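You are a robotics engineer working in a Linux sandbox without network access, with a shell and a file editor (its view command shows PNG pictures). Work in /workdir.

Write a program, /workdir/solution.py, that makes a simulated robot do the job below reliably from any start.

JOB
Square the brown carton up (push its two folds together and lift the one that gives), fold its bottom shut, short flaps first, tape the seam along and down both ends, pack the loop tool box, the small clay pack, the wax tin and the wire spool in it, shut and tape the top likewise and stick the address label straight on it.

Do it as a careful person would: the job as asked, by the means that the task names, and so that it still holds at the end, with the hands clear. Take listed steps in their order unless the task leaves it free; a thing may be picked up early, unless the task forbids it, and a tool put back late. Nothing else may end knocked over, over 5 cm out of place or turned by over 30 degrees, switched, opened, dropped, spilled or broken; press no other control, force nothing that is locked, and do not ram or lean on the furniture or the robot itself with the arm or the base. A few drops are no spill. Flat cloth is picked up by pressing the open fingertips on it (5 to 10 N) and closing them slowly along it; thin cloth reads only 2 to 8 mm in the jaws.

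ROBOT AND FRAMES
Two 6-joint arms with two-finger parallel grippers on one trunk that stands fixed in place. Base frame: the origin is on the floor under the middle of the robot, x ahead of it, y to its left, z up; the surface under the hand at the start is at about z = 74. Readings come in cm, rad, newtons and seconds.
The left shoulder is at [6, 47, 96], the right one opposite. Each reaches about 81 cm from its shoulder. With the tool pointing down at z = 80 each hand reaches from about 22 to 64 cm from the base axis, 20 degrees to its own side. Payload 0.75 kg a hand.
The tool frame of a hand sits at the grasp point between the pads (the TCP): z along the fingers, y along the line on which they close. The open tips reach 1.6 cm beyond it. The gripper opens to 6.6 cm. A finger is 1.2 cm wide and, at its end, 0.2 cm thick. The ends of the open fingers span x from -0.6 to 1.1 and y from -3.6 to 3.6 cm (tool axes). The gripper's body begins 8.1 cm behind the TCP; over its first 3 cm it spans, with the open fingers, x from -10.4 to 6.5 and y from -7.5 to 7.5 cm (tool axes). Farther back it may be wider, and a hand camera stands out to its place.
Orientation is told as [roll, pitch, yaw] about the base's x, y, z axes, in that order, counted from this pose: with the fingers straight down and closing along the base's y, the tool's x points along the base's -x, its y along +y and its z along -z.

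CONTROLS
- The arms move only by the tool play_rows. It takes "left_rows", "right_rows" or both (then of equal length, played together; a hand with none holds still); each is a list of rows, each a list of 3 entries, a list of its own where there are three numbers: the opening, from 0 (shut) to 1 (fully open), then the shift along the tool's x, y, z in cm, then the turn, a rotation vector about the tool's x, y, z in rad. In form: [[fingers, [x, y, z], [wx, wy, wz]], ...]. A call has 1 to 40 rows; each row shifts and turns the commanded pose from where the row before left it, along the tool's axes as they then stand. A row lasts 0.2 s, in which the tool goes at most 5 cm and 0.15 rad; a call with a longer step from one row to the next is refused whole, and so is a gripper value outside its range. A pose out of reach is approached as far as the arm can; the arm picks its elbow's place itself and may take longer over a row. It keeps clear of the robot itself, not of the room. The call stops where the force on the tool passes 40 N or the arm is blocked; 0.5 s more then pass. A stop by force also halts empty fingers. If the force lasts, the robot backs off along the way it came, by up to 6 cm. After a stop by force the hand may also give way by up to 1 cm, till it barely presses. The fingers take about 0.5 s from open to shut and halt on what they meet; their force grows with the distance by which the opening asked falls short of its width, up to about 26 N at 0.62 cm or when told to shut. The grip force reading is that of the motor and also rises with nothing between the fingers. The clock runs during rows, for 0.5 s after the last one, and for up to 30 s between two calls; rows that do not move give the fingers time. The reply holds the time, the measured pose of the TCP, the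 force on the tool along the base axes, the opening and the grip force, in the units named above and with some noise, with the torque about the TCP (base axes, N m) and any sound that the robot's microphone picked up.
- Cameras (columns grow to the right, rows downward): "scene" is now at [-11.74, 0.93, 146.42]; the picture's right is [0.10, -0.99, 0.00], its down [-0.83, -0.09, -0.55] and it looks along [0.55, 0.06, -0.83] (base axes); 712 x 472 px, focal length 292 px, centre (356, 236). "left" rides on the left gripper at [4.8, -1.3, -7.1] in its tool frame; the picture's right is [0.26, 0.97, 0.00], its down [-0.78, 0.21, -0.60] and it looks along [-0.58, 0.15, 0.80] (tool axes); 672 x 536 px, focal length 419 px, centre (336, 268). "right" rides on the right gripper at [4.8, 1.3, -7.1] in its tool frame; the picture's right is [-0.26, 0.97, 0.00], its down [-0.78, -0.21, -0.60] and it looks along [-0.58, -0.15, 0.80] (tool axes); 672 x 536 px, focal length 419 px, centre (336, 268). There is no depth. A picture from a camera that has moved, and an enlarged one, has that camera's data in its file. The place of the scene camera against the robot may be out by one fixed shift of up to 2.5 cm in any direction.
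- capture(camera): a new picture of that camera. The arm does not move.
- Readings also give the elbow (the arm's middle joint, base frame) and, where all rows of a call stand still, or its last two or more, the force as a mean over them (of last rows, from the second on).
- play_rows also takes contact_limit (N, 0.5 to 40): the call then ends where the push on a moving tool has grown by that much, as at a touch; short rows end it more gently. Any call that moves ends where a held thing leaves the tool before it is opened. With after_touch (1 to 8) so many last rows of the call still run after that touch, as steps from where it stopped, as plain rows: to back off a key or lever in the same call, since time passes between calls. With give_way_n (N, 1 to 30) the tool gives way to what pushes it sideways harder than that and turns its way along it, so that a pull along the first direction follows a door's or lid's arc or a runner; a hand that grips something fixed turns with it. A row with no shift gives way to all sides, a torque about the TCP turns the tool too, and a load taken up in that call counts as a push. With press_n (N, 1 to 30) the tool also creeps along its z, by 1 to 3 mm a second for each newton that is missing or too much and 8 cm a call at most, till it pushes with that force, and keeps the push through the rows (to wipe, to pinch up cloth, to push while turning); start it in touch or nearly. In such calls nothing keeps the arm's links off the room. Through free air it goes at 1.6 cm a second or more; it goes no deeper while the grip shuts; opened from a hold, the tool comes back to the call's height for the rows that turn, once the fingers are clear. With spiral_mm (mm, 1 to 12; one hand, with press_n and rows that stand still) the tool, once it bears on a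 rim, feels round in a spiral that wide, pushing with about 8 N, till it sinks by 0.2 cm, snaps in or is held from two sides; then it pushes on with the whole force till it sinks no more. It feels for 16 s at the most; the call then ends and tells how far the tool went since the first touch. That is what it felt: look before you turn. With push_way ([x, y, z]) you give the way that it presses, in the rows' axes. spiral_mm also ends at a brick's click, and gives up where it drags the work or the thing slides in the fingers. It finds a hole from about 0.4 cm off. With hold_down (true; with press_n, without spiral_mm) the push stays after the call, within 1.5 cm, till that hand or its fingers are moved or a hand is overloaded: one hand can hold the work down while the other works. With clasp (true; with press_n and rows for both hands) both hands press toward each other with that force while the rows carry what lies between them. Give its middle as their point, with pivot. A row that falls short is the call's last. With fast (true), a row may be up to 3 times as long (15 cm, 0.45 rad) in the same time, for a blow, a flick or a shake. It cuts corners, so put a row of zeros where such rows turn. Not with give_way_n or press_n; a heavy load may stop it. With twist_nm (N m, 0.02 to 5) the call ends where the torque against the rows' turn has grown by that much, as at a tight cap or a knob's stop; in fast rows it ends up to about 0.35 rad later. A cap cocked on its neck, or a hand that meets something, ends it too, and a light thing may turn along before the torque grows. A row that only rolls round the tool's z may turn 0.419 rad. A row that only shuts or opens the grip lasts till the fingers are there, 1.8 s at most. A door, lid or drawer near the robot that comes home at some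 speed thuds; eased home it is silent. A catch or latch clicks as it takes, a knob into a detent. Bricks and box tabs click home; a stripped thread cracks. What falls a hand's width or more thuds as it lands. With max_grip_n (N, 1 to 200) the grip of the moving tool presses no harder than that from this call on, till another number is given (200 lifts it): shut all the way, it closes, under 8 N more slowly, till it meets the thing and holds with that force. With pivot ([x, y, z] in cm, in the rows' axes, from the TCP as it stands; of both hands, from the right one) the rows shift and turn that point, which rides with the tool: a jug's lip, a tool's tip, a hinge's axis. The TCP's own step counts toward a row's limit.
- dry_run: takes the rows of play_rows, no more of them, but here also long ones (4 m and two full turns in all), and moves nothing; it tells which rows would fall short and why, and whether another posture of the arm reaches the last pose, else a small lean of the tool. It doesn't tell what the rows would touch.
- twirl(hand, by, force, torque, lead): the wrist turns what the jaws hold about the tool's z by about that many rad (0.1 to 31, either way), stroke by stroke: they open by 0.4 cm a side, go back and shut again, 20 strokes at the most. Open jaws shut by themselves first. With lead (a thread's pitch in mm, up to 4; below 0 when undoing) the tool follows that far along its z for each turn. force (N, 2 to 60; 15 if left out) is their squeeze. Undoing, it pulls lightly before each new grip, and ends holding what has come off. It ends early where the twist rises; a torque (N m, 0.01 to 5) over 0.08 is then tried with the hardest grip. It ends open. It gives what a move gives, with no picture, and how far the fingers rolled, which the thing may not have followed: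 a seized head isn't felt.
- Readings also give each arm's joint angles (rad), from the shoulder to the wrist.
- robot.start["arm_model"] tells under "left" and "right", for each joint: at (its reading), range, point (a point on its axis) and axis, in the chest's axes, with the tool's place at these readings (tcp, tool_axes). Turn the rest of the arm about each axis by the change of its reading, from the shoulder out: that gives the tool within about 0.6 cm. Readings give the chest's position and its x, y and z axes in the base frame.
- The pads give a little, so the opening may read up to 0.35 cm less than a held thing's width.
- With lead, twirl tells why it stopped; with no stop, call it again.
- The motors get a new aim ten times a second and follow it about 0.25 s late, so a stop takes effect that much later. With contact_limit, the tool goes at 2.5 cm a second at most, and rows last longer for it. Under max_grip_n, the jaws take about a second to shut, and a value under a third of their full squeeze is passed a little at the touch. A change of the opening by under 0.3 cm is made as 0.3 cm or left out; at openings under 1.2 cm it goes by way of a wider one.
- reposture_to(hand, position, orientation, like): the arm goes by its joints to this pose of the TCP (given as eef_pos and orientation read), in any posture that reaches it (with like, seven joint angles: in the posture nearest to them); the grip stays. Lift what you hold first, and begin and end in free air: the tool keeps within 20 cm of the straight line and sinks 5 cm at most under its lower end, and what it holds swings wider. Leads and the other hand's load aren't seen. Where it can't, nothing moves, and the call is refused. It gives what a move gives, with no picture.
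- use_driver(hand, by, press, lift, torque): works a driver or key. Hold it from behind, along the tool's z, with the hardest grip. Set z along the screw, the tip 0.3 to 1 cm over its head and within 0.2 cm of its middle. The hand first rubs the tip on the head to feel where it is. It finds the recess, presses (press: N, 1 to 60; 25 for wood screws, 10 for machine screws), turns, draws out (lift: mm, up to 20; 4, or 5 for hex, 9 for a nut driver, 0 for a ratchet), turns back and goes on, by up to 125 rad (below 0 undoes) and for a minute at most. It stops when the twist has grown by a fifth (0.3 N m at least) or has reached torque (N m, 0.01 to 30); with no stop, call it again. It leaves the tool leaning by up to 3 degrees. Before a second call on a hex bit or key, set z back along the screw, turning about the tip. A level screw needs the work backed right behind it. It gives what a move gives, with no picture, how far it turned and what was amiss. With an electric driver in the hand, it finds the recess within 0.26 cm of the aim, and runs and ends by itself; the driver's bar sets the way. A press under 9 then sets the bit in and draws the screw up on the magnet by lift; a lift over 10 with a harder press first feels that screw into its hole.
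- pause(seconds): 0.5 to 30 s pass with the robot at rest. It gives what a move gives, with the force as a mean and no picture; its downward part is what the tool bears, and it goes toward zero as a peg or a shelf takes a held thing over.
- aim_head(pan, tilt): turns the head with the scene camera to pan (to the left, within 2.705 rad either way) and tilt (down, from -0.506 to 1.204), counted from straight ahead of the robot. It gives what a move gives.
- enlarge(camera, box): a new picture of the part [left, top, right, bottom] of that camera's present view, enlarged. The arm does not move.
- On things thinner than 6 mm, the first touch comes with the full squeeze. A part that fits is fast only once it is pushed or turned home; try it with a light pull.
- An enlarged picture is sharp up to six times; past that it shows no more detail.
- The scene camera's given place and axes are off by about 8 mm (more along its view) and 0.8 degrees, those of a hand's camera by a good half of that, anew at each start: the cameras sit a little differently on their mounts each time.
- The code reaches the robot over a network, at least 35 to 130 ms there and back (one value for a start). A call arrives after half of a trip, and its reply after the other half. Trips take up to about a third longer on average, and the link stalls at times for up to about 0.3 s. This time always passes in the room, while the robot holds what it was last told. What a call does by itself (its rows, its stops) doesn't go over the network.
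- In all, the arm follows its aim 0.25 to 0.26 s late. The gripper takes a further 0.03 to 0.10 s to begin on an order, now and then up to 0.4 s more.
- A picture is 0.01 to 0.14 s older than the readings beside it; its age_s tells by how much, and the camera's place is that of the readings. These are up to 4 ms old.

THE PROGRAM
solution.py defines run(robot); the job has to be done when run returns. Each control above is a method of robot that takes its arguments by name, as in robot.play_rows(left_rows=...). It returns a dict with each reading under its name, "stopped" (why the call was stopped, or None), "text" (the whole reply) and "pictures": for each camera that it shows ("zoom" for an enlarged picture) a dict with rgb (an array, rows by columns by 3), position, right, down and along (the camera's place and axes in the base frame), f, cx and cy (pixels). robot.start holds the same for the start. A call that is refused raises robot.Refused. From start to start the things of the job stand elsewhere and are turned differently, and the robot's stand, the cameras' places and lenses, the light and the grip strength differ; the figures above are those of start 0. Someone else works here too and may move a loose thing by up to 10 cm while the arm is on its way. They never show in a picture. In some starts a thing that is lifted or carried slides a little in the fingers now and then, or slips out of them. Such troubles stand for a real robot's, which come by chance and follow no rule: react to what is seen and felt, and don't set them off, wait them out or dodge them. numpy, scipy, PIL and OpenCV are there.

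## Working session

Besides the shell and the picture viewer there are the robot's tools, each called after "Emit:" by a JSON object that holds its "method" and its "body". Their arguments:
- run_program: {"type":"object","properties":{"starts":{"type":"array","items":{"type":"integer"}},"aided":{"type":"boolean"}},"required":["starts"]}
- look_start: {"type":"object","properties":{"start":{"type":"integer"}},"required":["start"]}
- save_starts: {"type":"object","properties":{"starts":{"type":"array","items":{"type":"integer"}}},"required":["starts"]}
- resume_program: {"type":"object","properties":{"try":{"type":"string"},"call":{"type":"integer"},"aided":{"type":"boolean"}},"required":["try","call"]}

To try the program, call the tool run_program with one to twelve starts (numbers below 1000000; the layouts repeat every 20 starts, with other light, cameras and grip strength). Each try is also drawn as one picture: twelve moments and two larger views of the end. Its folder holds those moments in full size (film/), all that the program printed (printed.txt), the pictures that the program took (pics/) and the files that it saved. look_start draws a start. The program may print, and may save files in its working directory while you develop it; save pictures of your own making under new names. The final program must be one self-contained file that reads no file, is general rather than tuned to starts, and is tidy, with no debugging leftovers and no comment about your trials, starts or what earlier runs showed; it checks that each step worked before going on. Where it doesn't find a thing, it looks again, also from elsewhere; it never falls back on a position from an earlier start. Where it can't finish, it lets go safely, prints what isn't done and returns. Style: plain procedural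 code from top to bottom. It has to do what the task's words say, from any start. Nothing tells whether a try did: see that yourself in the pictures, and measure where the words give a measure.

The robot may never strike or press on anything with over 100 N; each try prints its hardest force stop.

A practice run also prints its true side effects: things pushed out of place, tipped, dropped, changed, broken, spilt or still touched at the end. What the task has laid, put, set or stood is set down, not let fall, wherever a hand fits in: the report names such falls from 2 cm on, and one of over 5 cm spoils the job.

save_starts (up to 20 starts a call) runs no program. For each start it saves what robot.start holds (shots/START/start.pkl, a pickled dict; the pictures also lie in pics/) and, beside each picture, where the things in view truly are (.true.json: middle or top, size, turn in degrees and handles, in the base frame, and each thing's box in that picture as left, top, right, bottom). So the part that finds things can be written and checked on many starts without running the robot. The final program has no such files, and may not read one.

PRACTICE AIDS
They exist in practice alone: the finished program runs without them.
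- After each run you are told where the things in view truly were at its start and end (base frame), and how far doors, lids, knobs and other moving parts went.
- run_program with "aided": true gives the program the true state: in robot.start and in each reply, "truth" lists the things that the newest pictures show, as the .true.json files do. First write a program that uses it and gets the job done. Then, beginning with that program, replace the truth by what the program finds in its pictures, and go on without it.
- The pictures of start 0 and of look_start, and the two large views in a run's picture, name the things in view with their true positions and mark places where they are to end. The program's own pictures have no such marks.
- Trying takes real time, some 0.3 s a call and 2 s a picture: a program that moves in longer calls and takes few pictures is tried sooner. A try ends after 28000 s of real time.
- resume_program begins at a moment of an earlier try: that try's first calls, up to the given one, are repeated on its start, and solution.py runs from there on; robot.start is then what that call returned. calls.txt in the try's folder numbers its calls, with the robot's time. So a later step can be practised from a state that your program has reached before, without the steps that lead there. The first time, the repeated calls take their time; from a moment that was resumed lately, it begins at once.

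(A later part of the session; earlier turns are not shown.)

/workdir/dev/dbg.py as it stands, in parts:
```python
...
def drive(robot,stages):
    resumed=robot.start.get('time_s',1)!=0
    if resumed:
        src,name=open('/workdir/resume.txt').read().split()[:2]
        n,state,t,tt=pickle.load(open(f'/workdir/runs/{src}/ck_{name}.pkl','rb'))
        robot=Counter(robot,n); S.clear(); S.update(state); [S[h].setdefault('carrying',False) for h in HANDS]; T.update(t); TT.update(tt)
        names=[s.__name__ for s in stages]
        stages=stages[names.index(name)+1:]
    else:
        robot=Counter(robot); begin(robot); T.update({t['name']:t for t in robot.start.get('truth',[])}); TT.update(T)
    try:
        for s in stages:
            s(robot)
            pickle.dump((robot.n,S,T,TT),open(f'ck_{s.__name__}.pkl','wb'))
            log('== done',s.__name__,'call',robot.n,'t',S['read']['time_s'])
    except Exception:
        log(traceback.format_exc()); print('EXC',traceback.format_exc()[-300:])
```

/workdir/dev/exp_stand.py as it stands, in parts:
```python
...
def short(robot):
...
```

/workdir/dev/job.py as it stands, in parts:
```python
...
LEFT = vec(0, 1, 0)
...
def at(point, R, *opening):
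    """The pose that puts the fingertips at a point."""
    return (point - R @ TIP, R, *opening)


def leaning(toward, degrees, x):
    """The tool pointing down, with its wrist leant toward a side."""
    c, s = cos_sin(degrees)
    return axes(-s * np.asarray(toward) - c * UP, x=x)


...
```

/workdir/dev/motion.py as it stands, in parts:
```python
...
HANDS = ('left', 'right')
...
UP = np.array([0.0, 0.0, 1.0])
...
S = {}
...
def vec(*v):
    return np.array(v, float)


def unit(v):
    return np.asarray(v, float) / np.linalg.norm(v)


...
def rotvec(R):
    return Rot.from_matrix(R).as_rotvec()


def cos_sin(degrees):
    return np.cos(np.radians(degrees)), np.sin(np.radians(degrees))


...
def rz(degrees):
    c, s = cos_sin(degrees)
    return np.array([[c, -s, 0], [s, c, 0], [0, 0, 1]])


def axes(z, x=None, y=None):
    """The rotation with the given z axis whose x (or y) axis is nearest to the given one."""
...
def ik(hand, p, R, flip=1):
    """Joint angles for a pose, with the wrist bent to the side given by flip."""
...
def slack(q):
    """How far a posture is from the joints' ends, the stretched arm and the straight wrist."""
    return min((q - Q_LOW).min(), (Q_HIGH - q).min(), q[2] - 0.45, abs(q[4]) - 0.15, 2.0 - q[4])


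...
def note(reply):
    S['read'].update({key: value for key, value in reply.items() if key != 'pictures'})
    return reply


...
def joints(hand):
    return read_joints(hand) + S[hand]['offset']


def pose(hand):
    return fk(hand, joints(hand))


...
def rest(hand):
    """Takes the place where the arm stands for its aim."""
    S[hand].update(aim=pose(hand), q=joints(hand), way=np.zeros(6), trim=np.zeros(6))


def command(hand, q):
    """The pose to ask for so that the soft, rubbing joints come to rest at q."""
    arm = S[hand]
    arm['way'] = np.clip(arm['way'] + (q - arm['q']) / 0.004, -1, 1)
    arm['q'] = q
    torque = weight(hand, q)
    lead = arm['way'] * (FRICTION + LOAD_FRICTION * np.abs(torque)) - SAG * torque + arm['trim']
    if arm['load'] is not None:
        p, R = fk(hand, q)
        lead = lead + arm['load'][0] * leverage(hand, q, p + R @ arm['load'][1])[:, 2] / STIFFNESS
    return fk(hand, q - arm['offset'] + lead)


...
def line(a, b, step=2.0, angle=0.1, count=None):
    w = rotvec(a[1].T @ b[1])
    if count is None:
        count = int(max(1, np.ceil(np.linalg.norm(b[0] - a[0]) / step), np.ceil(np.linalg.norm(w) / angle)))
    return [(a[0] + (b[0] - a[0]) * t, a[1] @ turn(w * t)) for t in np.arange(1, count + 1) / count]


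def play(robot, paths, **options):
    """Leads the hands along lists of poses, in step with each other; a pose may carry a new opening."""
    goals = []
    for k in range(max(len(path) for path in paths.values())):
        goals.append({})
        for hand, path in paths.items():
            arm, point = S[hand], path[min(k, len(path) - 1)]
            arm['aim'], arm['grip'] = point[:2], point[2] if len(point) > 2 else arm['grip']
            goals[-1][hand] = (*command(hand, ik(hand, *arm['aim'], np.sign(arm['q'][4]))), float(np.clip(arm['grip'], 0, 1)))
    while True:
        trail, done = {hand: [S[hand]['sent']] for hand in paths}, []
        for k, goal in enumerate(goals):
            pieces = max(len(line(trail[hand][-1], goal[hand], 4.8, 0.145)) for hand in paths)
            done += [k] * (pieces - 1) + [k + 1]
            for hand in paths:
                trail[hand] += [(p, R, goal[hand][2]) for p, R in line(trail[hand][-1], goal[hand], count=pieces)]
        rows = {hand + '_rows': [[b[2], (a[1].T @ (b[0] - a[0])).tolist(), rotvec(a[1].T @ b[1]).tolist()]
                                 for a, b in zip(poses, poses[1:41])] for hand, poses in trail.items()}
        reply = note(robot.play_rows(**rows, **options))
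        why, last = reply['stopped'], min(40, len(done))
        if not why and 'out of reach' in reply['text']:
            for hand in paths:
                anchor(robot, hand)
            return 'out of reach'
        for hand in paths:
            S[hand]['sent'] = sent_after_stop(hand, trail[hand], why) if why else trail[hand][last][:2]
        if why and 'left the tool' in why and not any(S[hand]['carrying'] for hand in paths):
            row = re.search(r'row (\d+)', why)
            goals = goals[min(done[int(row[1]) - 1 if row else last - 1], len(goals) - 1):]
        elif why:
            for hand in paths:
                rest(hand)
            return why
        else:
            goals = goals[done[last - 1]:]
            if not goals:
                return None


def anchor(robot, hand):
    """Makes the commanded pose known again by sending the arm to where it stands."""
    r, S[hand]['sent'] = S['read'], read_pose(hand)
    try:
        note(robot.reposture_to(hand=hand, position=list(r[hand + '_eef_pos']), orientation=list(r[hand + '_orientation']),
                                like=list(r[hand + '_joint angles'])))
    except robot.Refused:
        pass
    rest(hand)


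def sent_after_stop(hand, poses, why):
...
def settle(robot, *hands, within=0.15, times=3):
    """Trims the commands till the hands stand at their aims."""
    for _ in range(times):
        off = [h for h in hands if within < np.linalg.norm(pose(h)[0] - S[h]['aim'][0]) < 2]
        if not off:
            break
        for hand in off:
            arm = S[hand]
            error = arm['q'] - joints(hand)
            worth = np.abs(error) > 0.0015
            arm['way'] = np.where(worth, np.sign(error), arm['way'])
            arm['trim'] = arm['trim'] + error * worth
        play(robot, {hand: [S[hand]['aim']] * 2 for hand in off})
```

```bash
cd /workdir && cat dev/vision.py && cat dev/exp_close.py
```

```text
from motion import *

LENGTH, WIDTH, WALL, SHORT_WALL, FLAP, BOARD = 22.0, 15.0, 9.6, 8.8, 7.62, 0.35
LENS = {'left': vec(4.8, -1.3, -7.1), 'right': vec(4.8, 1.3, -7.1)}
FACING = {'left': axes([-0.58, 0.15, 0.8], x=[0.26, 0.97, 0]), 'right': axes([-0.58, -0.15, 0.8], x=[-0.26, 0.97, 0])}
PARK = {'left': vec(25, 55, 110), 'right': vec(25, -55, 110)}


# ---------------------------------------------------------------- pictures

def camera_pose(camera, shot, offset=None, mount=None):
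    """Where a camera truly was for a picture, given the errors of the joints and of its mount."""
    place, R = shot['position'], axes(shot['along'], x=shot['right'])
    mount = S[camera]['mount'] if mount is None else mount
    if camera == 'scene':
        return place + mount[:3], turn(mount[3:]) @ R
    offset = S[camera]['offset'] if offset is None else offset
    (p0, R0), (p1, R1) = shot['tool'], fk(camera, shot['joints'] + offset)
    return p1 + R1 @ (R0.T @ (place - p0) + mount[:3]), R1 @ turn(mount[3:]) @ R0.T @ R


def take(robot, camera, box=None):
    if box is None:
        shot = dict(note(robot.capture(camera=camera))['pictures'][camera])
    else:
        shot = dict(note(robot.enlarge(camera=camera, box=box))['pictures']['zoom'])
    if camera in HANDS:
        shot.update(tool=read_pose(camera), joints=read_joints(camera))
    shot['pose'] = camera_pose(camera, shot)
    return shot


def project(shot, points, at=None):
    place, R = shot['pose'] if at is None else at
    d = (np.asarray(points, float) - place) @ R
    return shot['f'] * d[..., :2] / d[..., 2:] + vec(shot['cx'], shot['cy'])


def close_up(robot, centre, radius):
    """An enlarged picture of the scene camera round a point."""
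    whole = S['overview']
    u, v = project(whole, centre)
    r = radius * whole['f'] / ((centre - whole['pose'][0]) @ whole['pose'][1][:, 2])
    rows, columns = whole['rgb'].shape[:2]
    box = np.clip([u - 1.5 * r, v - r, u + 1.5 * r, v + r], 0, [columns, rows, columns, rows])
    return take(robot, 'scene', [int(b) for b in box])


def plan_view(shot, z, centre, radius, scale):
    """The picture as if all lay at height z and was seen from above; rows run along x, columns along y."""
    steps = np.arange(-radius, radius, 1 / scale)
    x, y = np.meshgrid(centre[0] + steps, centre[1] + steps, indexing='ij')
    uv = project(shot, np.stack([x, y, np.full_like(x, z)], -1)).astype(np.float32) - 0.5
    return cv2.remap(shot['rgb'], uv[..., 0], uv[..., 1], cv2.INTER_LINEAR).astype(np.float32), x, y


def brownness(rgb):
    """High on card, near zero on the grey table and the black robot."""
    return (rgb[..., 0] - rgb[..., 2]) / (rgb.sum(-1) + 40)


def find_edges(shot, channel, points, along, inward, reach, at=None, least=0.06):
    """Seeks the step in a channel across each point of a model's edges: image points, normals, found."""
    uv = project(shot, points, at)
    tangent = project(shot, points + 0.1 * along, at) - uv
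    normal = tangent[:, ::-1] * vec(-1, 1) / np.linalg.norm(tangent, axis=1, keepdims=True)
    normal *= -np.sign(((project(shot, points + 0.1 * inward, at) - uv) * normal).sum(1, keepdims=True))
    steps = np.arange(-reach - 2, reach + 2.01, 0.25)
    probes = uv[:, None] + steps[None, :, None] * normal[:, None] - 0.5
    values = map_coordinates(channel, [probes[..., 1], probes[..., 0]], order=1, cval=np.nan)
    steps = steps[4:-4]
    fall = np.nan_to_num(values[:, :-8] - values[:, 8:]) * (1 - 0.3 * np.abs(steps) / reach)
    peak = fall.max(1, keepdims=True)
    near = np.clip(fall.argmax(1)[:, None] + np.arange(-4, 5), 0, len(steps) - 1)
    share = np.maximum(np.take_along_axis(fall, near, 1) - 0.5 * peak, 0) + 1e-9
    return uv + normal * ((steps[near] * share).sum(1) / share.sum(1))[:, None], normal, peak[:, 0] > least


def edge_points(edges, spacing=1.2):
    """Points, directions and inward directions along edges given as (from, to, inward)."""
    rows = []
    for a, b, inward in np.array(edges, float):
        count = max(2, int(np.linalg.norm(b - a) / spacing))
        rows += [(a + (b - a) * t, unit(b - a), inward) for t in np.arange(1, count + 1) / (count + 1)]
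    return np.array(rows).transpose(1, 0, 2)


# ---------------------------------------------------------------- the flat carton and the calibration

def flat_model(place):
    """The edges of the flaps that lie on top of the flat carton at (x, y, yaw) of its middle."""
    edges, half, slot = [], (LENGTH + WIDTH) / 2, 0.27
    for s in (1, -1):
        for a, b, root, za, zb in ((WIDTH - half + slot, half - slot, WALL / 2, 1.22, 1.22),
                                   (slot - half, WIDTH - half - slot, SHORT_WALL / 2, 0.71, 1.21)):
            near, far = s * root, s * (root + FLAP)
            edges += [((a, near, za), (a, far, za), (1, 0, 0)), ((b, near, zb), (b, far, zb), (-1, 0, 0)),
                      ((a, far, za), (b, far, zb), (0, -s, 0))]
    points, along, inward = edge_points(edges) @ rz(place[2]).T
    return points + vec(place[0], place[1], TABLE), along, inward


def spot_flat(shot, guess=(42, -15, -90), radius=45, turns=90):
    """The rough (x, y, yaw) of the flat carton in a picture, or None."""
    view, x, y = plan_view(shot, TABLE + 1, guess, radius, 2)
    seen = view.sum(-1) > 60
    if seen.sum() < 3000:
        return None
    brown = cv2.GaussianBlur(brownness(view), (0, 0), 1)
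    score = (seen * np.clip((brown - np.percentile(brown[seen], 15) - 0.08) / 0.03, -1, 1)).astype(np.float32)
    u, v = np.meshgrid(*[np.arange(-26, 26.1, 0.5)] * 2, indexing='ij')
    best = (0, None)
    for yaw in guess[2] + np.arange(-turns, turns, 2):
        c, s = cos_sin(yaw)
        out = np.maximum(np.abs(c * u + s * v) - (LENGTH + WIDTH) / 2, np.abs(c * v - s * u) - WALL / 2 - FLAP)
        shape = ((out < 0) * 1.0 - (out >= 0) * (out < 3)).astype(np.float32)
        match = cv2.filter2D(score, -1, shape, borderType=cv2.BORDER_CONSTANT)
        k = np.unravel_index(match.argmax(), match.shape)
        if match[k] > best[0]:
            best = (match[k], vec(x[k], y[k], yaw))
    return best[1] if best[0] > 2000 else None


def redness(shot):
    return (shot['rgb'][..., 0].astype(np.float32) - shot['rgb'][..., 2]) / 300


def flat_sighting(shot, rough):
    """Matches the flat carton's edges in a picture from a camera whose place is only roughly known."""
    rough = spot_flat(shot, rough, 32, 14)
    if rough is None:
        return None
    model, (place, R), x = flat_model(rough), shot['pose'], np.zeros(6)
    for reach in (16, 10, 6, 4, 3, 3):
        uv, normal, found = find_edges(shot, redness(shot), *model, reach, (place + x[:3], turn(x[3:] / 30) @ R))

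        def misfit(x):
            return ((project(shot, model[0], (place + x[:3], turn(x[3:] / 30) @ R)) - uv) * normal).sum(1)
        x = least_squares(lambda x: np.r_[misfit(x)[found], x * (1 if reach > 8 else 0.1)], x, loss='cauchy', f_scale=max(0.3, reach / 8)).x
    found &= np.abs(misfit(x)) < 1
    return (uv, normal, found) if found.sum() > 60 else None


def viewpoints(hand, centre, count):
    """Reachable poses from which a hand's camera sees a point, with the wrist in many postures."""
    dice, pool = np.random.default_rng(0), []
    for _ in range(1500):
        sight = unit([dice.uniform(-0.6, 0.8), dice.uniform(-0.3, 1.2) * SIGN[hand], -1])
        R = axes(sight, x=[0.3, 1, 0.1]) @ rz(dice.uniform(0, 360)) @ rx(-9) @ FACING[hand].T
        p = centre - sight * dice.uniform(32, 42) - R @ LENS[hand]
        q = ik(hand, p, R)
        if p[2] > TABLE + 20 and 22 < p[0] < 52 and slack(q) > 0.15 and q[4] < 1.7 and abs(q[3]) < 1.6 and abs(q[5]) < 2.5:
            pool.append((q, p, R))
    chosen = pool[:1]
    while len(chosen) < count:
        chosen.append(max(pool, key=lambda a: min(np.linalg.norm((a[0] - b[0]) * vec(2, 2, 1, 1, 2, 1)) for b in chosen)))
    return [(p, R) for _, p, R in sorted(chosen, key=lambda a: a[0][5])]


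def gather_views(robot, rough):
    centre = vec(rough[0], rough[1], TABLE + 1)
    views = [('scene', close_up(robot, centre, 21))]
    for hand in HANDS:
        for p, R in viewpoints(hand, centre, 9):
            try:
                swing(robot, hand, p, R)
            except robot.Refused:
                continue
            note(robot.pause(seconds=0.5))
            views.append((hand, take(robot, hand)))
        swing(robot, hand, PARK[hand], DOWN)
    return views


def fit_errors(views, rough):
    """The errors of the joints and cameras, and the flat carton's place, that best explain the views."""
    def unpack(y):
        errors = {'scene': dict(mount=np.r_[1.5 * y[24:27], np.radians(0.6) * y[27:30]])}
        for hand, z in zip(HANDS, (y[:12], y[12:24])):
            errors[hand] = dict(offset=np.radians([0.7, 0.4, 0.4, 3, 3, 3]) * z[:6],
                                mount=np.r_[FACING[hand] @ (vec(0.3, 0.3, 0.8) * z[6:9]), np.radians(0.3) * z[9:]])
        return errors, rough + vec(3, 3, 5) * y[30:]

    def distances(y):
        errors, place = unpack(y)
        points = flat_model(place)[0]
        return [((project(shot, points, camera_pose(camera, shot, **errors[camera])) - seen[0]) * seen[1]).sum(1)[seen[2]]
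                if seen else np.zeros(0) for (camera, shot), seen in zip(views, sightings)]

    def misfit(y, scale):
        d = np.concatenate(distances(y))
        return np.r_[y, np.sign(d) * scale * np.sqrt(np.log1p((d / scale) ** 2)) / 5]

    sightings, y = [flat_sighting(shot, rough) for _, shot in views], np.zeros(33)
    for scale in (40, 8, 3):
        y = least_squares(misfit, y, args=(scale,), ftol=1e-4).x
    for reach in (8, 4):
        errors, place = unpack(y)
        sightings = [find_edges(shot, redness(shot), *flat_model(place), reach, camera_pose(camera, shot, **errors[camera]))
                     for camera, shot in views]
        y = least_squares(misfit, y, args=(reach / 3,), ftol=1e-4).x
    matched = [camera for (camera, _), d in zip(views, distances(y)) if (np.abs(d) < 2.5).sum() > 50]
    S['fit'] = [np.median(np.abs(d)).round(1) if len(d) else None for d in distances(y)]
    return (*unpack(y), 'scene' in matched and min(matched.count(hand) for hand in HANDS) >= 5)


def calibrate(robot):
    """Finds the errors of both arms and all three cameras from views of the flat carton; gives its place."""
    S['scene'] = dict(mount=np.zeros(6))
    for hand in HANDS:
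        swing(robot, hand, PARK[hand], DOWN)
    note(robot.aim_head(pan=-0.05, tilt=0.85))
    for _ in range(3):
        S['overview'] = take(robot, 'scene')
        rough = spot_flat(S['overview'])
        if rough is None:
            continue
        errors, place, good = fit_errors(gather_views(robot, rough), rough)
        if good:
            for camera in errors:
                S[camera].update(errors[camera])
            S['overview']['pose'] = camera_pose('scene', S['overview'])
            for hand in HANDS:
                swing(robot, hand, PARK[hand], DOWN)
            return place
    raise Failure('the flat carton was not found')
import sys; sys.path.insert(0,'/workdir/dev')
from dbg import *
def at(t,R): return np.asarray(t,float)-R@TIP
def lean(d,a,x): return axes(np.sin(np.radians(a))*np.asarray(d)-np.cos(np.radians(a))*UP,x=x)
G=vec(1.0,.3,0)
def calib(robot): pass
def drag(robot): pass
def sq1(robot): pass
def sq2(robot): pass
def sq3(robot):
    e,n=S['e'],S['n']
    H=np.array(T['brown carton']['centre'])+G+11*e; a0=T['brown carton left wall']['now']
    R=lean(-e,8,e)
    def arc(a,dz):
        c,s=cos_sin(a); return at(H+(15*c-3)*e+(15*s+.45+dz)*UP,R),R
    S['right']['grip']=.75
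    swing(robot,'right',*arc(a0,6)); move(robot,'right',*arc(a0,1)); settle(robot,'right'); move(robot,'right',*arc(a0,-.3),step=.3); st('on','right'); take(robot,'scene'); angles('on')
    for lo,hi in ((a0,90),(90,110),(110,130),(130,147),(147,120),(120,92)):
        play(robot,{'right':[arc(a,np.interp(a,[100,130],[-.3,0]) if hi>lo else .1) for a in np.linspace(lo,hi,7)[1:]]}); st(hi,'right'); take(robot,'scene'); angles(hi)
    shift(robot,'right',6*UP); swing(robot,'right',PARK['right'],DOWN); snap(robot,'rest',H-11*e+5*UP,25); angles('rest')
def hinge(name): t=TT['brown carton '+name]; return np.array(t['pivot'])+G
def about(P,a,pose):
    Q=turn(a); return P+Q@(pose[0]-P),Q@pose[1]
V=vec(36,-12,90)
def frame():
    b,f=hinge('back bottom flap'),hinge('front bottom flap'); ax=np.array(TT['brown carton back bottom flap']['axis'])
    u=unit(ax*[1,1,0]*np.sign(ax[1])); return (b+f)/2,u,np.cross(u,UP)
def stand(robot):
    swing(robot,'left',PARK['left'],DOWN)
    t=TT['brown carton back bottom flap']; e=S['e']; n=S['n']
    B=turn(-e*np.radians(15))
    P=np.array(t['pivot'])+G-B@n*5.6+1.5*e
    R=B@axes(rz(10)@n,x=e)
    grip(robot,'right',.9)
    yaw=-75-np.degrees(np.arctan2(e[1],e[0])); goal=vec(37,-13,99)+rz(15)@vec(7.5,-1.5,0)
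    def path(s):
        Q=rz(yaw*s)@turn(-e*np.radians(75)*s); return P+(goal-P)*s+9*np.sin(np.pi*s**.7)*UP,Q@R
    ok=ease('right',[path(s) for s in np.linspace(0,1,25)]); log(ok,[ik('right',*path(s)) for s in (0,.5,1)]); assert ok>0
    swing(robot,'right',P-7*R[:,2]+8*UP,R); move(robot,'right',P-7*R[:,2])
    move(robot,'right',P,step=1); settle(robot,'right'); grip(robot,'right',0,4)
    play(robot,{'right':[path(s) for s in np.linspace(0,1,25)[1:]]})
    shift(robot,'right',-2.2*UP,step=.5); st('down','right')
    snap(robot,'down',V,24); angles('down'); log(frame())
def sweep(robot,hand,Hh,d,keys,tag,R0=None):
    def arc(a,r,l):
        c,s=cos_sin(a); R=lean(d,l,d) if R0 is None else R0; return at(Hh+(r*s-.7*c)*d+(r*c+.6*s)*UP,R),R
    p,R=arc(*keys[0]); log('slack',[slack(ik(hand,*arc(*k))).round(2) for k in keys],ik(hand,p,R))
    swing(robot,hand,p+4*UP-5*R[:,2],R); move(robot,hand,p,R); settle(robot,hand)
    for a,b in zip(keys,keys[1:]):
        play(robot,{hand:[arc(*k) for k in np.linspace(a,b,int(abs(a[0]-b[0])/6)+2)[1:]]}); st(b,hand); snap(robot,f'{tag}{b[0]}',V,22); angles(b[0])
SK=[(-15,5.8,30),(30,5.6,30),(80,4,5),(105,3,0),(130,3,0),(90,3,0)]
def short1(robot):
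    c,u,v=frame(); S['left']['grip']=.9
    sweep(robot,'left',c+11*u+1.8*v-.4*UP,-u,SK,'l')
    shift(robot,'left',5*UP); shift(robot,'left',8*u); snap(robot,'rest',V,22); angles('rest')
def pinch(robot,hand,P,R):
    S[hand]['grip']=.5; log('pinch',ik(hand,P,R))
    swing(robot,hand,P-6*R[:,2]+2*UP,R); move(robot,hand,P,R,step=1); settle(robot,hand); grip(robot,hand,0,4); st('pinch',hand)
def let_go(robot,hand):
    grip(robot,hand,.5,3); shift(robot,hand,-6*S[hand]['aim'][1][:,2]+2*UP)
def short2(robot):
    c,u,v=frame()
    pinch(robot,'left',c-7.65*v+6*u+5.8*UP,lean(-u,40,-u))
    let_go(robot,'right'); S['right']['grip']=.9
    sweep(robot,'right',c-11*u-1.8*v-.4*UP,u,SK,'r')
    shift(robot,'right',5*UP); shift(robot,'right',-8*u); snap(robot,'rest',V,22); angles('rest')
def crease(robot,name,d,yaw):
    Hh=hinge(name); R=lean(d,0,rz(yaw)@d); S['right']['grip']=0
    def arc(a,r=3.6):
        c,s=cos_sin(a); return at(Hh+(r*s-.5*c)*d+(r*c+.3*s)*UP,R),R
    p,_=arc(45); swing(robot,'right',p+7*UP,R); move(robot,'right',p); settle(robot,'right')
    for lo,hi in ((45,110),(110,130),(130,145),(145,160)):
        play(robot,{'right':[arc(a) for a in np.linspace(lo,hi,8)[1:]]}); st(hi,'right'); take(robot,'scene'); angles(hi)
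    snap(robot,'deep',V,22); robot.pause(seconds=10)
    play(robot,{'right':[arc(a) for a in np.linspace(160,60,25)[1:]]}); shift(robot,'right',9*UP); snap(robot,'rest',V,22); angles('rest')
def over(robot):
    c,u,v=frame()
    crease(robot,'right bottom flap',u,-45)
    let_go(robot,'left'); swing(robot,'left',PARK['left'],DOWN); take(robot,'scene'); c,u,v=frame()
    crease(robot,'left bottom flap',-u,45)
def long1(robot):
    take(robot,'scene'); c,u,v=frame()
    def arc(h,a,r):
        k=SIGN[h]; d=-k*v; R=lean(k*u,45,d); cs,sn=cos_sin(a)
        return at(c-7.65*d-k*.6*u+(r*sn-1.0*cs)*d+(r*cs+.3*sn)*UP,R),R
    for h in HANDS[::-1]:
        S[h]['grip']=0; p,R=arc(h,-12,5.8); log(h,ik(h,p,R),ik(h,*arc(h,90,5.5)))
        swing(robot,h,p+6*UP-2*R[:,2],R); move(robot,h,p)
    settle(robot,*HANDS)
    for lo,hi in ((-12,20),(20,45),(45,70),(70,90),(90,103)):
        play(robot,{h:[arc(h,a,np.interp(a,[0,90],[5.8,5.2])) for a in np.linspace(lo,hi,7)[1:]] for h in HANDS}); st(hi); snap(robot,'both',V,22); angles(hi)
    robot.pause(seconds=6)
    play(robot,{h:[arc(h,a,5.4) for a in np.linspace(100,30,9)] for h in HANDS})
    shift(robot,'right',6*UP-4*u); swing(robot,'right',PARK['right'],DOWN)
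    shift(robot,'left',6*UP+4*u); snap(robot,'rest',V,22); angles('rest')
def hold(robot):
    c,u,v=frame(); R=lean(-u,45,-u); S['left']['grip']=1
    def P(a): 
        cs,sn=cos_sin(a); return at(c+7.5*u+(5.3*cs+.3)*UP,R),R,min(1,2*(7.65-5.3*sn-.2)/6.6)
    swing(robot,'left',*P(0)[:2]); settle(robot,'left')
    play(robot,{'left':[P(a) for a in np.linspace(40,100,10)]}); st('held','left'); snap(robot,'held',V,22); angles('held')
def run(robot): drive(robot,[calib,drag,sq1,sq2,sq3,stand,short1,short2,over,long1,hold])
```

```bash
cd /workdir && cat runs/022_start6/solution.py; echo -----; sed -n '/def sq2/,/^def run/p' runs/025_start6/solution.py; echo ----; cat runs/057_start6/log.txt | tail -30; ls runs | tail -5; ls runs/057_start6
```

```text
import sys; sys.path.insert(0,'/workdir/dev')
from dbg import *
def at(t,R): return np.asarray(t,float)-R@TIP
def flat_place(robot,guess):
    shot=close_up(robot,vec(guess[0],guess[1],75),23); keep(shot,f'{robot.n:04d}_flat'); x=spot_flat(shot,guess,40,40)
    for reach in (12,6,3):
        uv,nn,f=find_edges(shot,redness(shot),*flat_model(x),reach)
        x=least_squares(lambda x:((project(shot,flat_model(x)[0])-uv)*nn).sum(1)[f],x,loss='cauchy',f_scale=1).x
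    return x
def calib(robot):
    S['flat']=calibrate(robot); log(S['flat'],S['fit'])
def drag(robot):
    f=S['flat']; R=axes([0,.2,-1],x=[-1,0,0]); P=vec(f[0],f[1]-2,75.2)
    swing(robot,'right',at(P+[0,0,12],R),R); move(robot,'right',at(P+[0,0,2],R)); st('pre','right'); settle(robot,'right'); st('pre','right')
    for z in (1,.5,0,-.5,-1):
        move(robot,'right',at(P+[0,0,z],R)); st(f'z{z}','right')
    shift(robot,'right',[-8,5,0],step=1); st('dragged','right')
    shift(robot,'right',[0,0,12]); swing(robot,'right',PARK['right'],DOWN)
    S['flat']=flat_place(robot,f); log(S['flat']); angles('')
def lean(d,a,x): return axes(np.sin(np.radians(a))*np.asarray(d)-np.cos(np.radians(a))*UP,x=x)
def sq1(robot):
    f=S['flat']; Q=rz(f[2]); e=Q[:,0]; n=Q[:,1]; C=vec(f[0],f[1],TABLE); L=C-18.5*e; H=C+3.5*e
    RL=lean(e,20,e); RR=lean(-e,4,e)
    for h,P,R in (('left',L-1.3*e+.2*UP,RL),('right',C+20*e,RR)):
        S[h]['grip']=.75
        swing(robot,h,at(P+5*UP,R),R); move(robot,h,at(P+1.2*UP,R)); settle(robot,h); move(robot,h,at(P-.25*UP,R),step=.5)
    shift(robot,'left',1.2*e,step=.5)
    def arc(a): 
        d=np.interp(a,[2,10,30,60],[2.6,2.9,1.2,.5]); c,s=cos_sin(a); return at(H+(15*c+.6-d)*e+(15*s-np.interp(a,[2,30,60],[.6,.6,1.5]))*UP,RR),RR
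    def stop(a):
        R=lean(e,np.interp(a,[25,50],[20,38]),e); return at(L-np.interp(a,[25,50],[.1,.5])*e+np.interp(a,[25,50],[0,.2])*UP,R),R
    move(robot,'right',*arc(2),step=.7)
    for a0,a1 in ((2,10),(10,25),(25,50),(50,70),(70,80),(80,90),(90,100)):
        A=np.linspace(a0,a1,7)[1:]
        play(robot,{'right':[arc(a) for a in A],**({'left':[stop(a) for a in A]} if a0==25 else {})})
        st(a1); snap(robot,f'a{a1}',C+5*UP,22); angles(a1)
    S.update(C=C,e=e,n=n,L=L,H=H)
def sq2(robot):
    C,e=S['C'],S['e']
    for k in range(3):
        shift(robot,'right',3*e-1*UP); note(robot.pause(seconds=1)); snap(robot,f'rel',C+5*UP,22); angles('rel')
def run(robot): drive(robot,[calib,drag,sq1,sq2])
-----
def sq2(robot):
    C,e,H,L=S['C'],S['e'],S['H'],S['L']
    def arc(a,t,d=0,dz=0):
        R=lean(-e,t,e); c,s=cos_sin(a); return H+(15*c-d)*e+(15*s+.6+dz)*UP-R@vec(-.4,0,.3),R
    play(robot,{'right':line(S['right']['aim'],arc(103,-22,0,-1.0),step=.5,angle=.06)})
    move(robot,'left',S['left']['aim'][0]-5*e+7*UP); shift(robot,'left',-8*e+14*UP)
    play(robot,{'right':[arc(a,-22,0,np.interp(a,[103,135],[-1.0,-.6])) for a in np.linspace(103,135,9)[1:]]}); take(robot,'scene'); angles(135); st('','right')
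    play(robot,{'right':[arc(a,-22,-.3,0) for a in np.linspace(135,70,14)[1:]]})
    shift(robot,'right',3*e+12*UP); swing(robot,'right',PARK['right'],DOWN); snap(robot,'b',C+5*UP,25); angles('rest')
    for n in T:
        if 'carton' in n: log(n,{k:v for k,v in T[n].items() if k in('centre','axis','pivot','yaw','tilt')})
def stand(robot):
    t=T['brown carton back bottom flap']; e=S['e']; n=S['n']
    P=np.array(t['centre'])+G-1.2*n
    R0=axes(rz(-35)@n,y=UP)
    log([ (ik('left',P,R,f).round(2),slack(ik('left',P,R,f))) for R in (R0,R0@rz(180)) for f in (1,-1)])
    Ra=turn(-e*np.pi/2); yaw=0-np.degrees(np.arctan2(e[1],e[0]))
    for R in (R0,R0@rz(180)):
        for s in np.linspace(0,1,5):
            Q=rz(yaw*s)@turn(-e*np.pi/2*s); p=P+(vec(36,3,96.2)-P)*s+8*np.sin(np.pi*s)*UP; log(s,(Q@R)[:,2],ik('left',p,Q@R))
def run(robot): drive(robot,[calib,drag,sq1,sq2,stand])
----
frame [36.42 -3.61 91.4 ] 36.86989764584402
  [179] STOP stopped in row 10 (right hand): the held thing left the tool; the commanded pose is now the measured one
2 l tip [26.6 -1.3 96.7] e [-0.3  0.   0.5] er [-0. -0. -1.] F [-4. 10.  0.] w 0.0 q [ 1.2  0.2  1.6 -0.2  0.8 -1.2]
2 bb=-1 fb=1 lb=27 rb=136 ft=-0 rt=0 bw=94 lw=86 rw=86 ([35.7, -4.7, 90.9], -52.0)
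4 l tip [29.2 -1.7 93.9] e [-0.3 -0.3  1.2] er [-2. -1. -1.] F [-4.  6.  2.] w 0.0 q [ 1.2  0.5  1.3 -0.1  1.1 -1.4]
4 bb=-1 fb=-0 lb=59 rb=135 ft=-0 rt=0 bw=90 lw=90 rw=90 ([36.3, -4.6, 90.6], -54.0)
  [184] STOP stopped in row 11 (right hand): the held thing left the tool; the commanded pose is now the measured one
7 l tip [28.7  2.4 89.8] e [ 0.3 -0.5  1.3] er [-2. -1. -1.] F [ 2. -5.  6.] w 4.27 q [ 1.1  0.4  1.5 -0.   1.  -1.4]
7 bb=-1 fb=-0 lb=107 rb=135 lt=0 rt=0 bw=90 lw=90 rw=90 ([36.3, -4.3, 90.6], -55.0)
  [187] STOP stopped in row 5 (left hand): the held thing left the tool; the commanded pose is now the measured one
8 l tip [28.3  3.  89.6] e [ 0.2 -0.3  0.9] er [-1. -1. -1.] F [ 5. -9.  3.] w 1.55 q [ 1.1  0.4  1.5 -0.   1.  -1.4]
8 bb=-1 fb=-0 lb=136 rb=134 lt=0 rt=0 bw=91 lw=89 rw=89 ([36.1, -4.1, 90.6], -55.0)
rest l tip [26.9  4.8 99.7] e [-0.1 -0.1  0.1] er [-0. -0. -1.] F [ 0.  0. -3.] w 4.52 q [ 1.1  0.3  1.4 -0.   1.3 -1.4]
rest r tip [ 42.3 -15.4 100.3] e [ 0.4 -0.4  0.7] er [ 0. -1. -1.] F [-1.  0. -3.] w 4.52 q [0.6 0.4 1.1 0.2 1.6 0. ]
rest bb=-1 fb=1 lb=86 rb=87 lt=0 rt=0 bw=93 lw=87 rw=87 ([36.1, -3.4, 90.6], -54.0)
== done shortl call 192 t 271.7
frame [37.08 -3.1  91.2 ] 36.069409899581004
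20 l tip [43.2  1.6 96.4] e [ 0.8  0.8 -0.2] er [0. 0. 1.] F [10. -3.  0.] w 0.0 q [0.7 0.5 1.4 0.8 0.9 0.3]
20 r tip [31.4 -7.  96.8] e [-0.3  0.1  0.1] er [ 0. -0.  0.] F [-9. -8.  0.] w 0.0 q [0.8 0.1 1.9 0.9 0.7 0.2]
20 bb=9 fb=12 lb=86 rb=87 bt=2 ft=-0 bw=92 lw=88 rw=88 ([36.5, -3.3, 90.7], -54.0)
60 l tip [41.3 -0.2 95. ] e [1.4 0.8 0.8] er [-1. -1.  1.] F [7. 3. 8.] w 0.0 q [0.7 0.5 1.4 0.8 0.8 0.3]
60 r tip [33.7 -4.9 94.6] e [-0.5  0.3  0.4] er [0. 0. 0.] F [-10.  -7.   3.] w 0.0 q [0.8 0.2 1.8 0.9 0.7 0.1]
60 bb=41 fb=57 lb=88 rb=87 bt=-0 ft=4 bw=91 lw=89 rw=89 ([36.1, -3.7, 90.6], -54.0)
103 l tip [39.3 -1.8 91.5] e [ 0.3 -0.   1.1] er [-1. -0.  0.] F [ 3. -1.  9.] w 0.0 q [0.8 0.5 1.5 0.9 0.7 0.2]
103 r tip [35.4 -4.  91.5] e [0.2 0.4 1.2] er [ 1. -1. -1.] F [0. 0. 9.] w 0.0 q [0.8 0.3 1.8 1.  0.6 0. ]
103 bb=90 fb=90 lb=90 rb=90 bt=-0 ft=4 bw=91 lw=89 rw=89 ([36.1, -3.7, 90.6], -54.0)
frame [37.18 -3.3  91.2 ] 36.069409899581004
held l tip [33.   2.2 91.8] e [ 0.3 -0.6  1.6] er [-2. -1. -1.] F [-1. -0. 14.] w 4.71 q [ 1.1  0.2  2.  -0.6  0.1 -2.5]
held bb=90 fb=90 lb=90 rb=90 bt=0 ft=2 lt=0 bw=91 lw=89 ([36.3, -3.6, 90.6], -54.0)
== done longs call 220 t 331.1
053_start6
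054_start6
055_start6
056_start6
057_start6
calls.txt
ck_longs.pkl
ck_shortl.pkl
ck_shortr.pkl
film
film.png
log.txt
pics
printed.txt
rec.pkl
s
solution.py
```

View /workdir/start0/pics/000_scene.png

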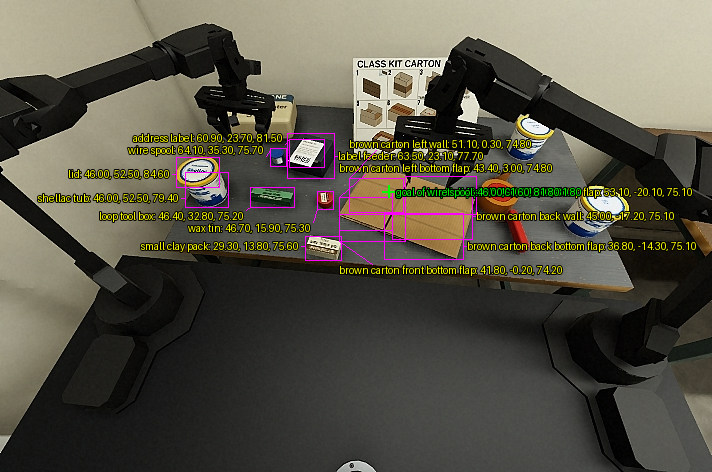

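```bash
cd /workdir && python3 - <<'EOF'
import re
s=open('dev/motion.py').read()
old=s[s.index('def play('):s.index('def anchor(')]
new='''def play(robot, paths, **options):
    """Leads the hands along lists of poses, in step with each other; a pose may carry a new opening.

    Gives None, or why the motion was cut short."""
    hands, goals = tuple(paths) if options else HANDS, []
    for k in range(max(len(path) for path in paths.values())):
        for hand, path in paths.items():
            arm, point = S[hand], path[min(k, len(path) - 1)]
            arm['aim'], arm['grip'] = point[:2], point[2] if len(point) > 2 else arm['grip']
            arm['goal'] = (*command(hand, ik(hand, *arm['aim'], np.sign(arm['q'][4]))), float(np.clip(arm['grip'], 0, 1)))
        goals.append({hand: S[hand]['goal'] for hand in hands})
    while goals:
        trail, done = {hand: [S[hand]['sent']] for hand in hands}, []
        for k, goal in enumerate(goals):
            pieces = max(len(line(trail[hand][-1], goal[hand], 4.8, 0.145)) for hand in hands)
            done += [k] * (pieces - 1) + [k + 1]
            for hand in hands:
                trail[hand] += [(p, R, goal[hand][2]) for p, R in line(trail[hand][-1], goal[hand], count=pieces)]
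        rows = {hand + '_rows': [[b[2], (a[1].T @ (b[0] - a[0])).tolist(), rotvec(a[1].T @ b[1]).tolist()]
                                 for a, b in zip(poses, poses[1:41])] for hand, poses in trail.items()}
        reply = note(robot.play_rows(**rows, **options))
        why, last = reply['stopped'], min(40, len(done))
        if not why and 'out of reach' in reply['text']:
            for hand in paths:
                anchor(robot, hand)
            return 'out of reach'
        for hand in hands:
            S[hand]['sent'] = sent_after_stop(hand, trail[hand], why) if why else trail[hand][last][:2]
        if why and 'left the tool' in why and not any(S[hand]['carrying'] for hand in paths):
            row = re.search(r'row (\\d+)', why)
            goals = goals[min(done[min(int(row[1]), last) - 1 if row else last - 1], len(goals) - 1):]
        elif why:
            for hand in paths:
                rest(hand)
            return why
        else:
            goals = goals[done[last - 1]:]
    return None


'''
s=s.replace(old,new)
s=s.replace("""    S[hand].update(aim=pose(hand), q=joints(hand), way=np.zeros(6), trim=np.zeros(6))""","""    arm = S[hand]
    arm.update(aim=pose(hand), q=joints(hand), way=np.zeros(6), trim=np.zeros(6), goal=(*arm['sent'], arm['grip']))""")
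s=s.replace("S[h]['aim'][0]) < 2]","S[h]['aim'][0]) < 4]")
open('dev/motion.py','w').write(s)
d=open('dev/dbg.py').read()
d=d.replace("[S[h].setdefault('carrying',False) for h in HANDS];","[(S[h].setdefault('carrying',False),S[h].setdefault('goal',(*S[h]['sent'],S[h]['grip']))) for h in HANDS];")
open('dev/dbg.py','w').write(d)
EOF
cat > /tmp/t.py <<'EOF'
import sys; sys.path.insert(0,'/workdir/dev')
from job import *
np.set_printoptions(precision=2,suppress=True,linewidth=200)
ROLLER=vec(-18.5,-3.17,-.7)
def gunpose(c,a,travel):
    cs,sn=cos_sin(a); R=axes(np.cross(travel,UP),x=UP*cs+travel*sn); return np.array(c)-R@ROLLER,R
for cx in (36,39):
  c=vec(cx,-4,91.4); u=rz(35)@LEFT; w=np.cross(u,UP); E=c-11.35*u
  for k in [(-3,-5.5,-35),(1.8,-.3,-35),(3,-2,15),(10,-3,15),(21,-3,25),(27,0,35),(25,-5,50),(22,-5,25)]:
    p,R=gunpose(E+k[0]*u+k[1]*UP,k[2],u); q=ik('right',p,R); print(k,p,q,round(slack(q),2),'d405',p+R@vec(-10.4,0,-11),'rail',p+R@vec(-2.5,7.5,-9),p+R@vec(-2.5,-7.5,-9))
  for lean in (30,40,50):
    for x in (w,-w):
      R=leaning(w,lean,x); p=c+5.5*w+7*u; q=ik('left',*at(p,R)); print(lean,x@w,q,round(slack(q),2))
  for d in (u,unit(u+.5*w),unit(u+w)):
   for lean in (25,35,45):
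    R=leaning(d,lean,None) if 0 else axes(-cos_sin(lean)[1]*d-cos_sin(lean)[0]*UP,y=w); 
    for RR in (R,R@rz(180)):
      q=ik('left',*at(c+7.5*u,RR)); print('straddle',d,lean,RR[:,0],q,round(slack(q),2))
EOF
python3 /tmp/t.py
```

```text
(-3, -5.5, -35) [ 52.38 -26.17  99.24] [0.3  0.26 2.24 2.76 0.97 0.83] 0.29 d405 [ 39.95 -27.6   90.72] rail [ 47.71 -35.19  92.89] [ 40.66 -25.13 101.49]
(1.8, -0.3, -35) [ 49.63 -22.24 104.44] [0.45 0.09 2.25 2.92 0.78 0.77] 0.14 d405 [ 37.19 -23.66  95.92] rail [ 44.96 -31.26  98.09] [ 37.91 -21.2  106.69]
(3, -2, 15) [ 40.37  -9.02 108.09] [ 0.97  0.06  2.14 -2.56  0.71 -0.72] 0.49 d405 [ 32.91 -17.54  98.04] rail [ 37.53 -20.65 107.62] [ 29.22  -8.78 103.73]
(10, -3, 15) [ 36.36  -3.29 107.09] [ 1.16  0.16  2.03 -2.33  0.81 -0.89] 0.66 d405 [ 28.89 -11.8   97.04] rail [ 33.51 -14.92 106.62] [ 25.2   -3.05 102.73]
(21, -3, 25) [ 28.2    8.36 106.51] [ 1.44  0.43  1.64 -1.98  0.93 -1.37] 0.78 d405 [21.71 -1.55 97.08] rail [ 25.33  -3.24 107.41] [ 17.54   7.9  101.07]
(27, 0, 35) [ 23.    15.79 108.37] [ 1.56  0.63  1.22 -1.77  0.98 -1.84] 0.59 d405 [17.41  4.59 99.85] rail [ 19.97   4.42 110.63] [ 12.93  14.48 102.02]
(25, -5, 50) [ 21.78  17.52 100.72] [ 1.58  0.79  1.19 -1.84  1.03 -1.96] 0.43 d405 [17.34  4.69 94.03] rail [ 18.28   6.84 104.86] [12.75 14.74 93.37]
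(22, -5, 25) [ 27.63   9.18 104.51] [ 1.45  0.48  1.62 -2.    0.96 -1.34] 0.74 d405 [21.14 -0.73 95.08] rail [ 24.76  -2.42 105.41] [16.96  8.72 99.07]
30 0.9999999999999999 [ 0.74  0.69  1.06  0.51  1.53 -1.84] 0.47
30 -0.9999999999999999 [0.74 0.69 1.06 0.51 1.53 1.29] 0.47
40 0.9999999999999999 [ 0.69  0.74  1.04  0.67  1.58 -1.91] 0.42
40 -0.9999999999999999 [0.68 0.74 1.04 0.67 1.58 1.22] 0.42
50 0.9999999999999999 [ 0.64  0.8   1.02  0.82  1.65 -1.96] 0.35
50 -0.9999999999999999 [0.64 0.8  1.02 0.82 1.65 1.17] 0.35
straddle [-0.57  0.82  0.  ] 25 [-0.52  0.74 -0.42] [ 1.07  0.32  1.64 -0.07  0.74  0.15] 0.59
straddle [-0.57  0.82  0.  ] 25 [ 0.52 -0.74  0.42] [ 1.07  0.31  1.67 -0.07  0.73 -2.99] 0.06
straddle [-0.57  0.82  0.  ] 35 [-0.47  0.67 -0.57] [ 1.08  0.25  1.82 -0.15  0.47  0.23] 0.32
straddle [-0.57  0.82  0.  ] 35 [ 0.47 -0.67  0.57] [ 1.08  0.24  1.84 -0.16  0.45 -2.9 ] 0.15
straddle [-0.57  0.82  0.  ] 45 [-0.41  0.58 -0.71] [ 1.09  0.21  1.97 -0.48  0.2   0.56] 0.05
straddle [-0.57  0.82  0.  ] 45 [ 0.41 -0.58  0.71] [ 1.09  0.21  1.99 -0.52  0.18 -2.54] 0.03
straddle [-0.15  0.99  0.  ] 25 [-0.53  0.76 -0.38] [ 0.97  0.34  1.61  0.26  0.81 -0.17] 0.66
straddle [-0.15  0.99  0.  ] 25 [ 0.53 -0.76  0.38] [0.97 0.33 1.64 0.26 0.79 2.97] 0.08
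straddle [-0.15  0.99  0.  ] 35 [-0.49  0.69 -0.53] [ 0.94  0.28  1.77  0.5   0.59 -0.44] 0.44
straddle [-0.15  0.99  0.  ] 35 [ 0.49 -0.69  0.53] [0.94 0.27 1.8  0.51 0.58 2.68] 0.37
straddle [-0.15  0.99  0.  ] 45 [-0.43  0.61 -0.67] [ 0.9   0.25  1.91  0.97  0.44 -0.96] 0.29
straddle [-0.15  0.99  0.  ] 45 [ 0.43 -0.61  0.67] [0.9  0.25 1.93 0.99 0.43 2.15] 0.28
straddle [0.17 0.98 0.  ] 25 [-0.54  0.78 -0.31] [ 0.92  0.4   1.52  0.39  0.95 -0.27] 0.8
straddle [0.17 0.98 0.  ] 25 [ 0.54 -0.78  0.31] [0.92 0.38 1.55 0.4  0.94 2.86] 0.19
straddle [0.17 0.98 0.  ] 35 [-0.51  0.73 -0.44] [ 0.87  0.36  1.66  0.65  0.82 -0.57] 0.67
straddle [0.17 0.98 0.  ] 35 [ 0.51 -0.73  0.44] [0.86 0.35 1.68 0.66 0.81 2.56] 0.5
straddle [0.17 0.98 0.  ] 45 [-0.47  0.67 -0.58] [ 0.81  0.34  1.77  0.97  0.76 -0.96] 0.61
straddle [0.17 0.98 0.  ] 45 [ 0.47 -0.67  0.58] [0.81 0.33 1.79 0.98 0.75 2.16] 0.6
(-3, -5.5, -35) [ 55.38 -26.17  99.24] [0.28 0.33 2.13 2.72 0.93 0.87] 0.33 d405 [ 42.95 -27.6   90.72] rail [ 50.71 -35.19  92.89] [ 43.66 -25.13 101.49]
(1.8, -0.3, -35) [ 52.63 -22.24 104.44] [0.41 0.17 2.14 2.85 0.76 0.82] 0.2 d405 [ 40.19 -23.66  95.92] rail [ 47.96 -31.26  98.09] [ 40.91 -21.2  106.69]
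(3, -2, 15) [ 43.37  -9.02 108.09] [ 0.9   0.11  2.07 -2.66  0.66 -0.65] 0.39 d405 [ 35.91 -17.54  98.04] rail [ 40.53 -20.65 107.62] [ 32.22  -8.78 103.73]
(10, -3, 15) [ 39.36  -3.29 107.09] [ 1.09  0.2   1.98 -2.41  0.75 -0.84] 0.6 d405 [ 31.89 -11.8   97.04] rail [ 36.51 -14.92 106.62] [ 28.2   -3.05 102.73]
(21, -3, 25) [ 31.2    8.36 106.51] [ 1.37  0.44  1.62 -2.03  0.88 -1.35] 0.73 d405 [24.71 -1.55 97.08] rail [ 28.33  -3.24 107.41] [ 20.54   7.9  101.07]
(27, 0, 35) [ 26.    15.79 108.37] [ 1.5   0.63  1.21 -1.79  0.92 -1.83] 0.59 d405 [20.41  4.59 99.85] rail [ 22.97   4.42 110.63] [ 15.93  14.48 102.02]
(25, -5, 50) [ 24.78  17.52 100.72] [ 1.53  0.8   1.19 -1.87  0.98 -1.94] 0.43 d405 [20.34  4.69 94.03] rail [ 21.28   6.84 104.86] [15.75 14.74 93.37]
(22, -5, 25) [ 30.63   9.18 104.51] [ 1.39  0.49  1.6  -2.04  0.91 -1.32] 0.73 d405 [24.14 -0.73 95.08] rail [ 27.76  -2.42 105.41] [19.96  8.72 99.07]
30 0.9999999999999999 [ 0.71  0.79  0.87  0.51  1.62 -1.83] 0.38
30 -0.9999999999999999 [0.7  0.8  0.86 0.51 1.62 1.3 ] 0.38
40 0.9999999999999999 [ 0.65  0.85  0.83  0.66  1.68 -1.88] 0.32
40 -0.9999999999999999 [0.65 0.86 0.83 0.66 1.68 1.26] 0.32
50 0.9999999999999999 [ 0.61  0.92  0.79  0.82  1.74 -1.9 ] 0.26
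50 -0.9999999999999999 [0.6  0.93 0.79 0.82 1.75 1.23] 0.25
straddle [-0.57  0.82  0.  ] 25 [-0.52  0.74 -0.42] [ 1.01  0.37  1.57 -0.03  0.77  0.07] 0.62
straddle [-0.57  0.82  0.  ] 25 [ 0.52 -0.74  0.42] [ 1.01  0.36  1.6  -0.03  0.75 -3.07] -0.02
straddle [-0.57  0.82  0.  ] 35 [-0.47  0.67 -0.57] [ 1.01  0.3   1.75 -0.07  0.48  0.1 ] 0.33
straddle [-0.57  0.82  0.  ] 35 [ 0.47 -0.67  0.57] [ 1.01  0.29  1.77 -0.07  0.47 -3.04] 0.02
straddle [-0.57  0.82  0.  ] 45 [-0.41  0.58 -0.71] [ 1.02  0.25  1.91 -0.21  0.2   0.25] 0.05
straddle [-0.57  0.82  0.  ] 45 [ 0.41 -0.58  0.71] [ 1.02  0.25  1.93 -0.23  0.18 -2.87] 0.03
straddle [-0.15  0.99  0.  ] 25 [-0.53  0.76 -0.38] [ 0.92  0.4   1.52  0.28  0.85 -0.22] 0.7
straddle [-0.15  0.99  0.  ] 25 [ 0.53 -0.76  0.38] [0.92 0.39 1.55 0.28 0.84 2.91] 0.14
straddle [-0.15  0.99  0.  ] 35 [-0.49  0.69 -0.53] [ 0.88  0.34  1.69  0.52  0.64 -0.5 ] 0.49
straddle [-0.15  0.99  0.  ] 35 [ 0.49 -0.69  0.53] [0.88 0.33 1.71 0.53 0.63 2.63] 0.42
straddle [-0.15  0.99  0.  ] 45 [-0.43  0.61 -0.67] [ 0.85  0.3   1.83  0.94  0.5  -0.97] 0.35
straddle [-0.15  0.99  0.  ] 45 [ 0.43 -0.61  0.67] [0.84 0.3  1.85 0.97 0.49 2.14] 0.34
straddle [0.17 0.98 0.  ] 25 [-0.54  0.78 -0.31] [ 0.87  0.46  1.43  0.39  1.   -0.31] 0.76
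straddle [0.17 0.98 0.  ] 25 [ 0.54 -0.78  0.31] [0.87 0.44 1.45 0.4  0.99 2.82] 0.23
straddle [0.17 0.98 0.  ] 35 [-0.51  0.73 -0.44] [ 0.82  0.42  1.56  0.64  0.88 -0.59] 0.73
straddle [0.17 0.98 0.  ] 35 [ 0.51 -0.73  0.44] [0.81 0.41 1.59 0.65 0.87 2.54] 0.52
straddle [0.17 0.98 0.  ] 45 [-0.47  0.67 -0.58] [ 0.76  0.4   1.67  0.94  0.82 -0.95] 0.67
straddle [0.17 0.98 0.  ] 45 [ 0.47 -0.67  0.58] [0.76 0.39 1.7  0.95 0.81 2.17] 0.66
```

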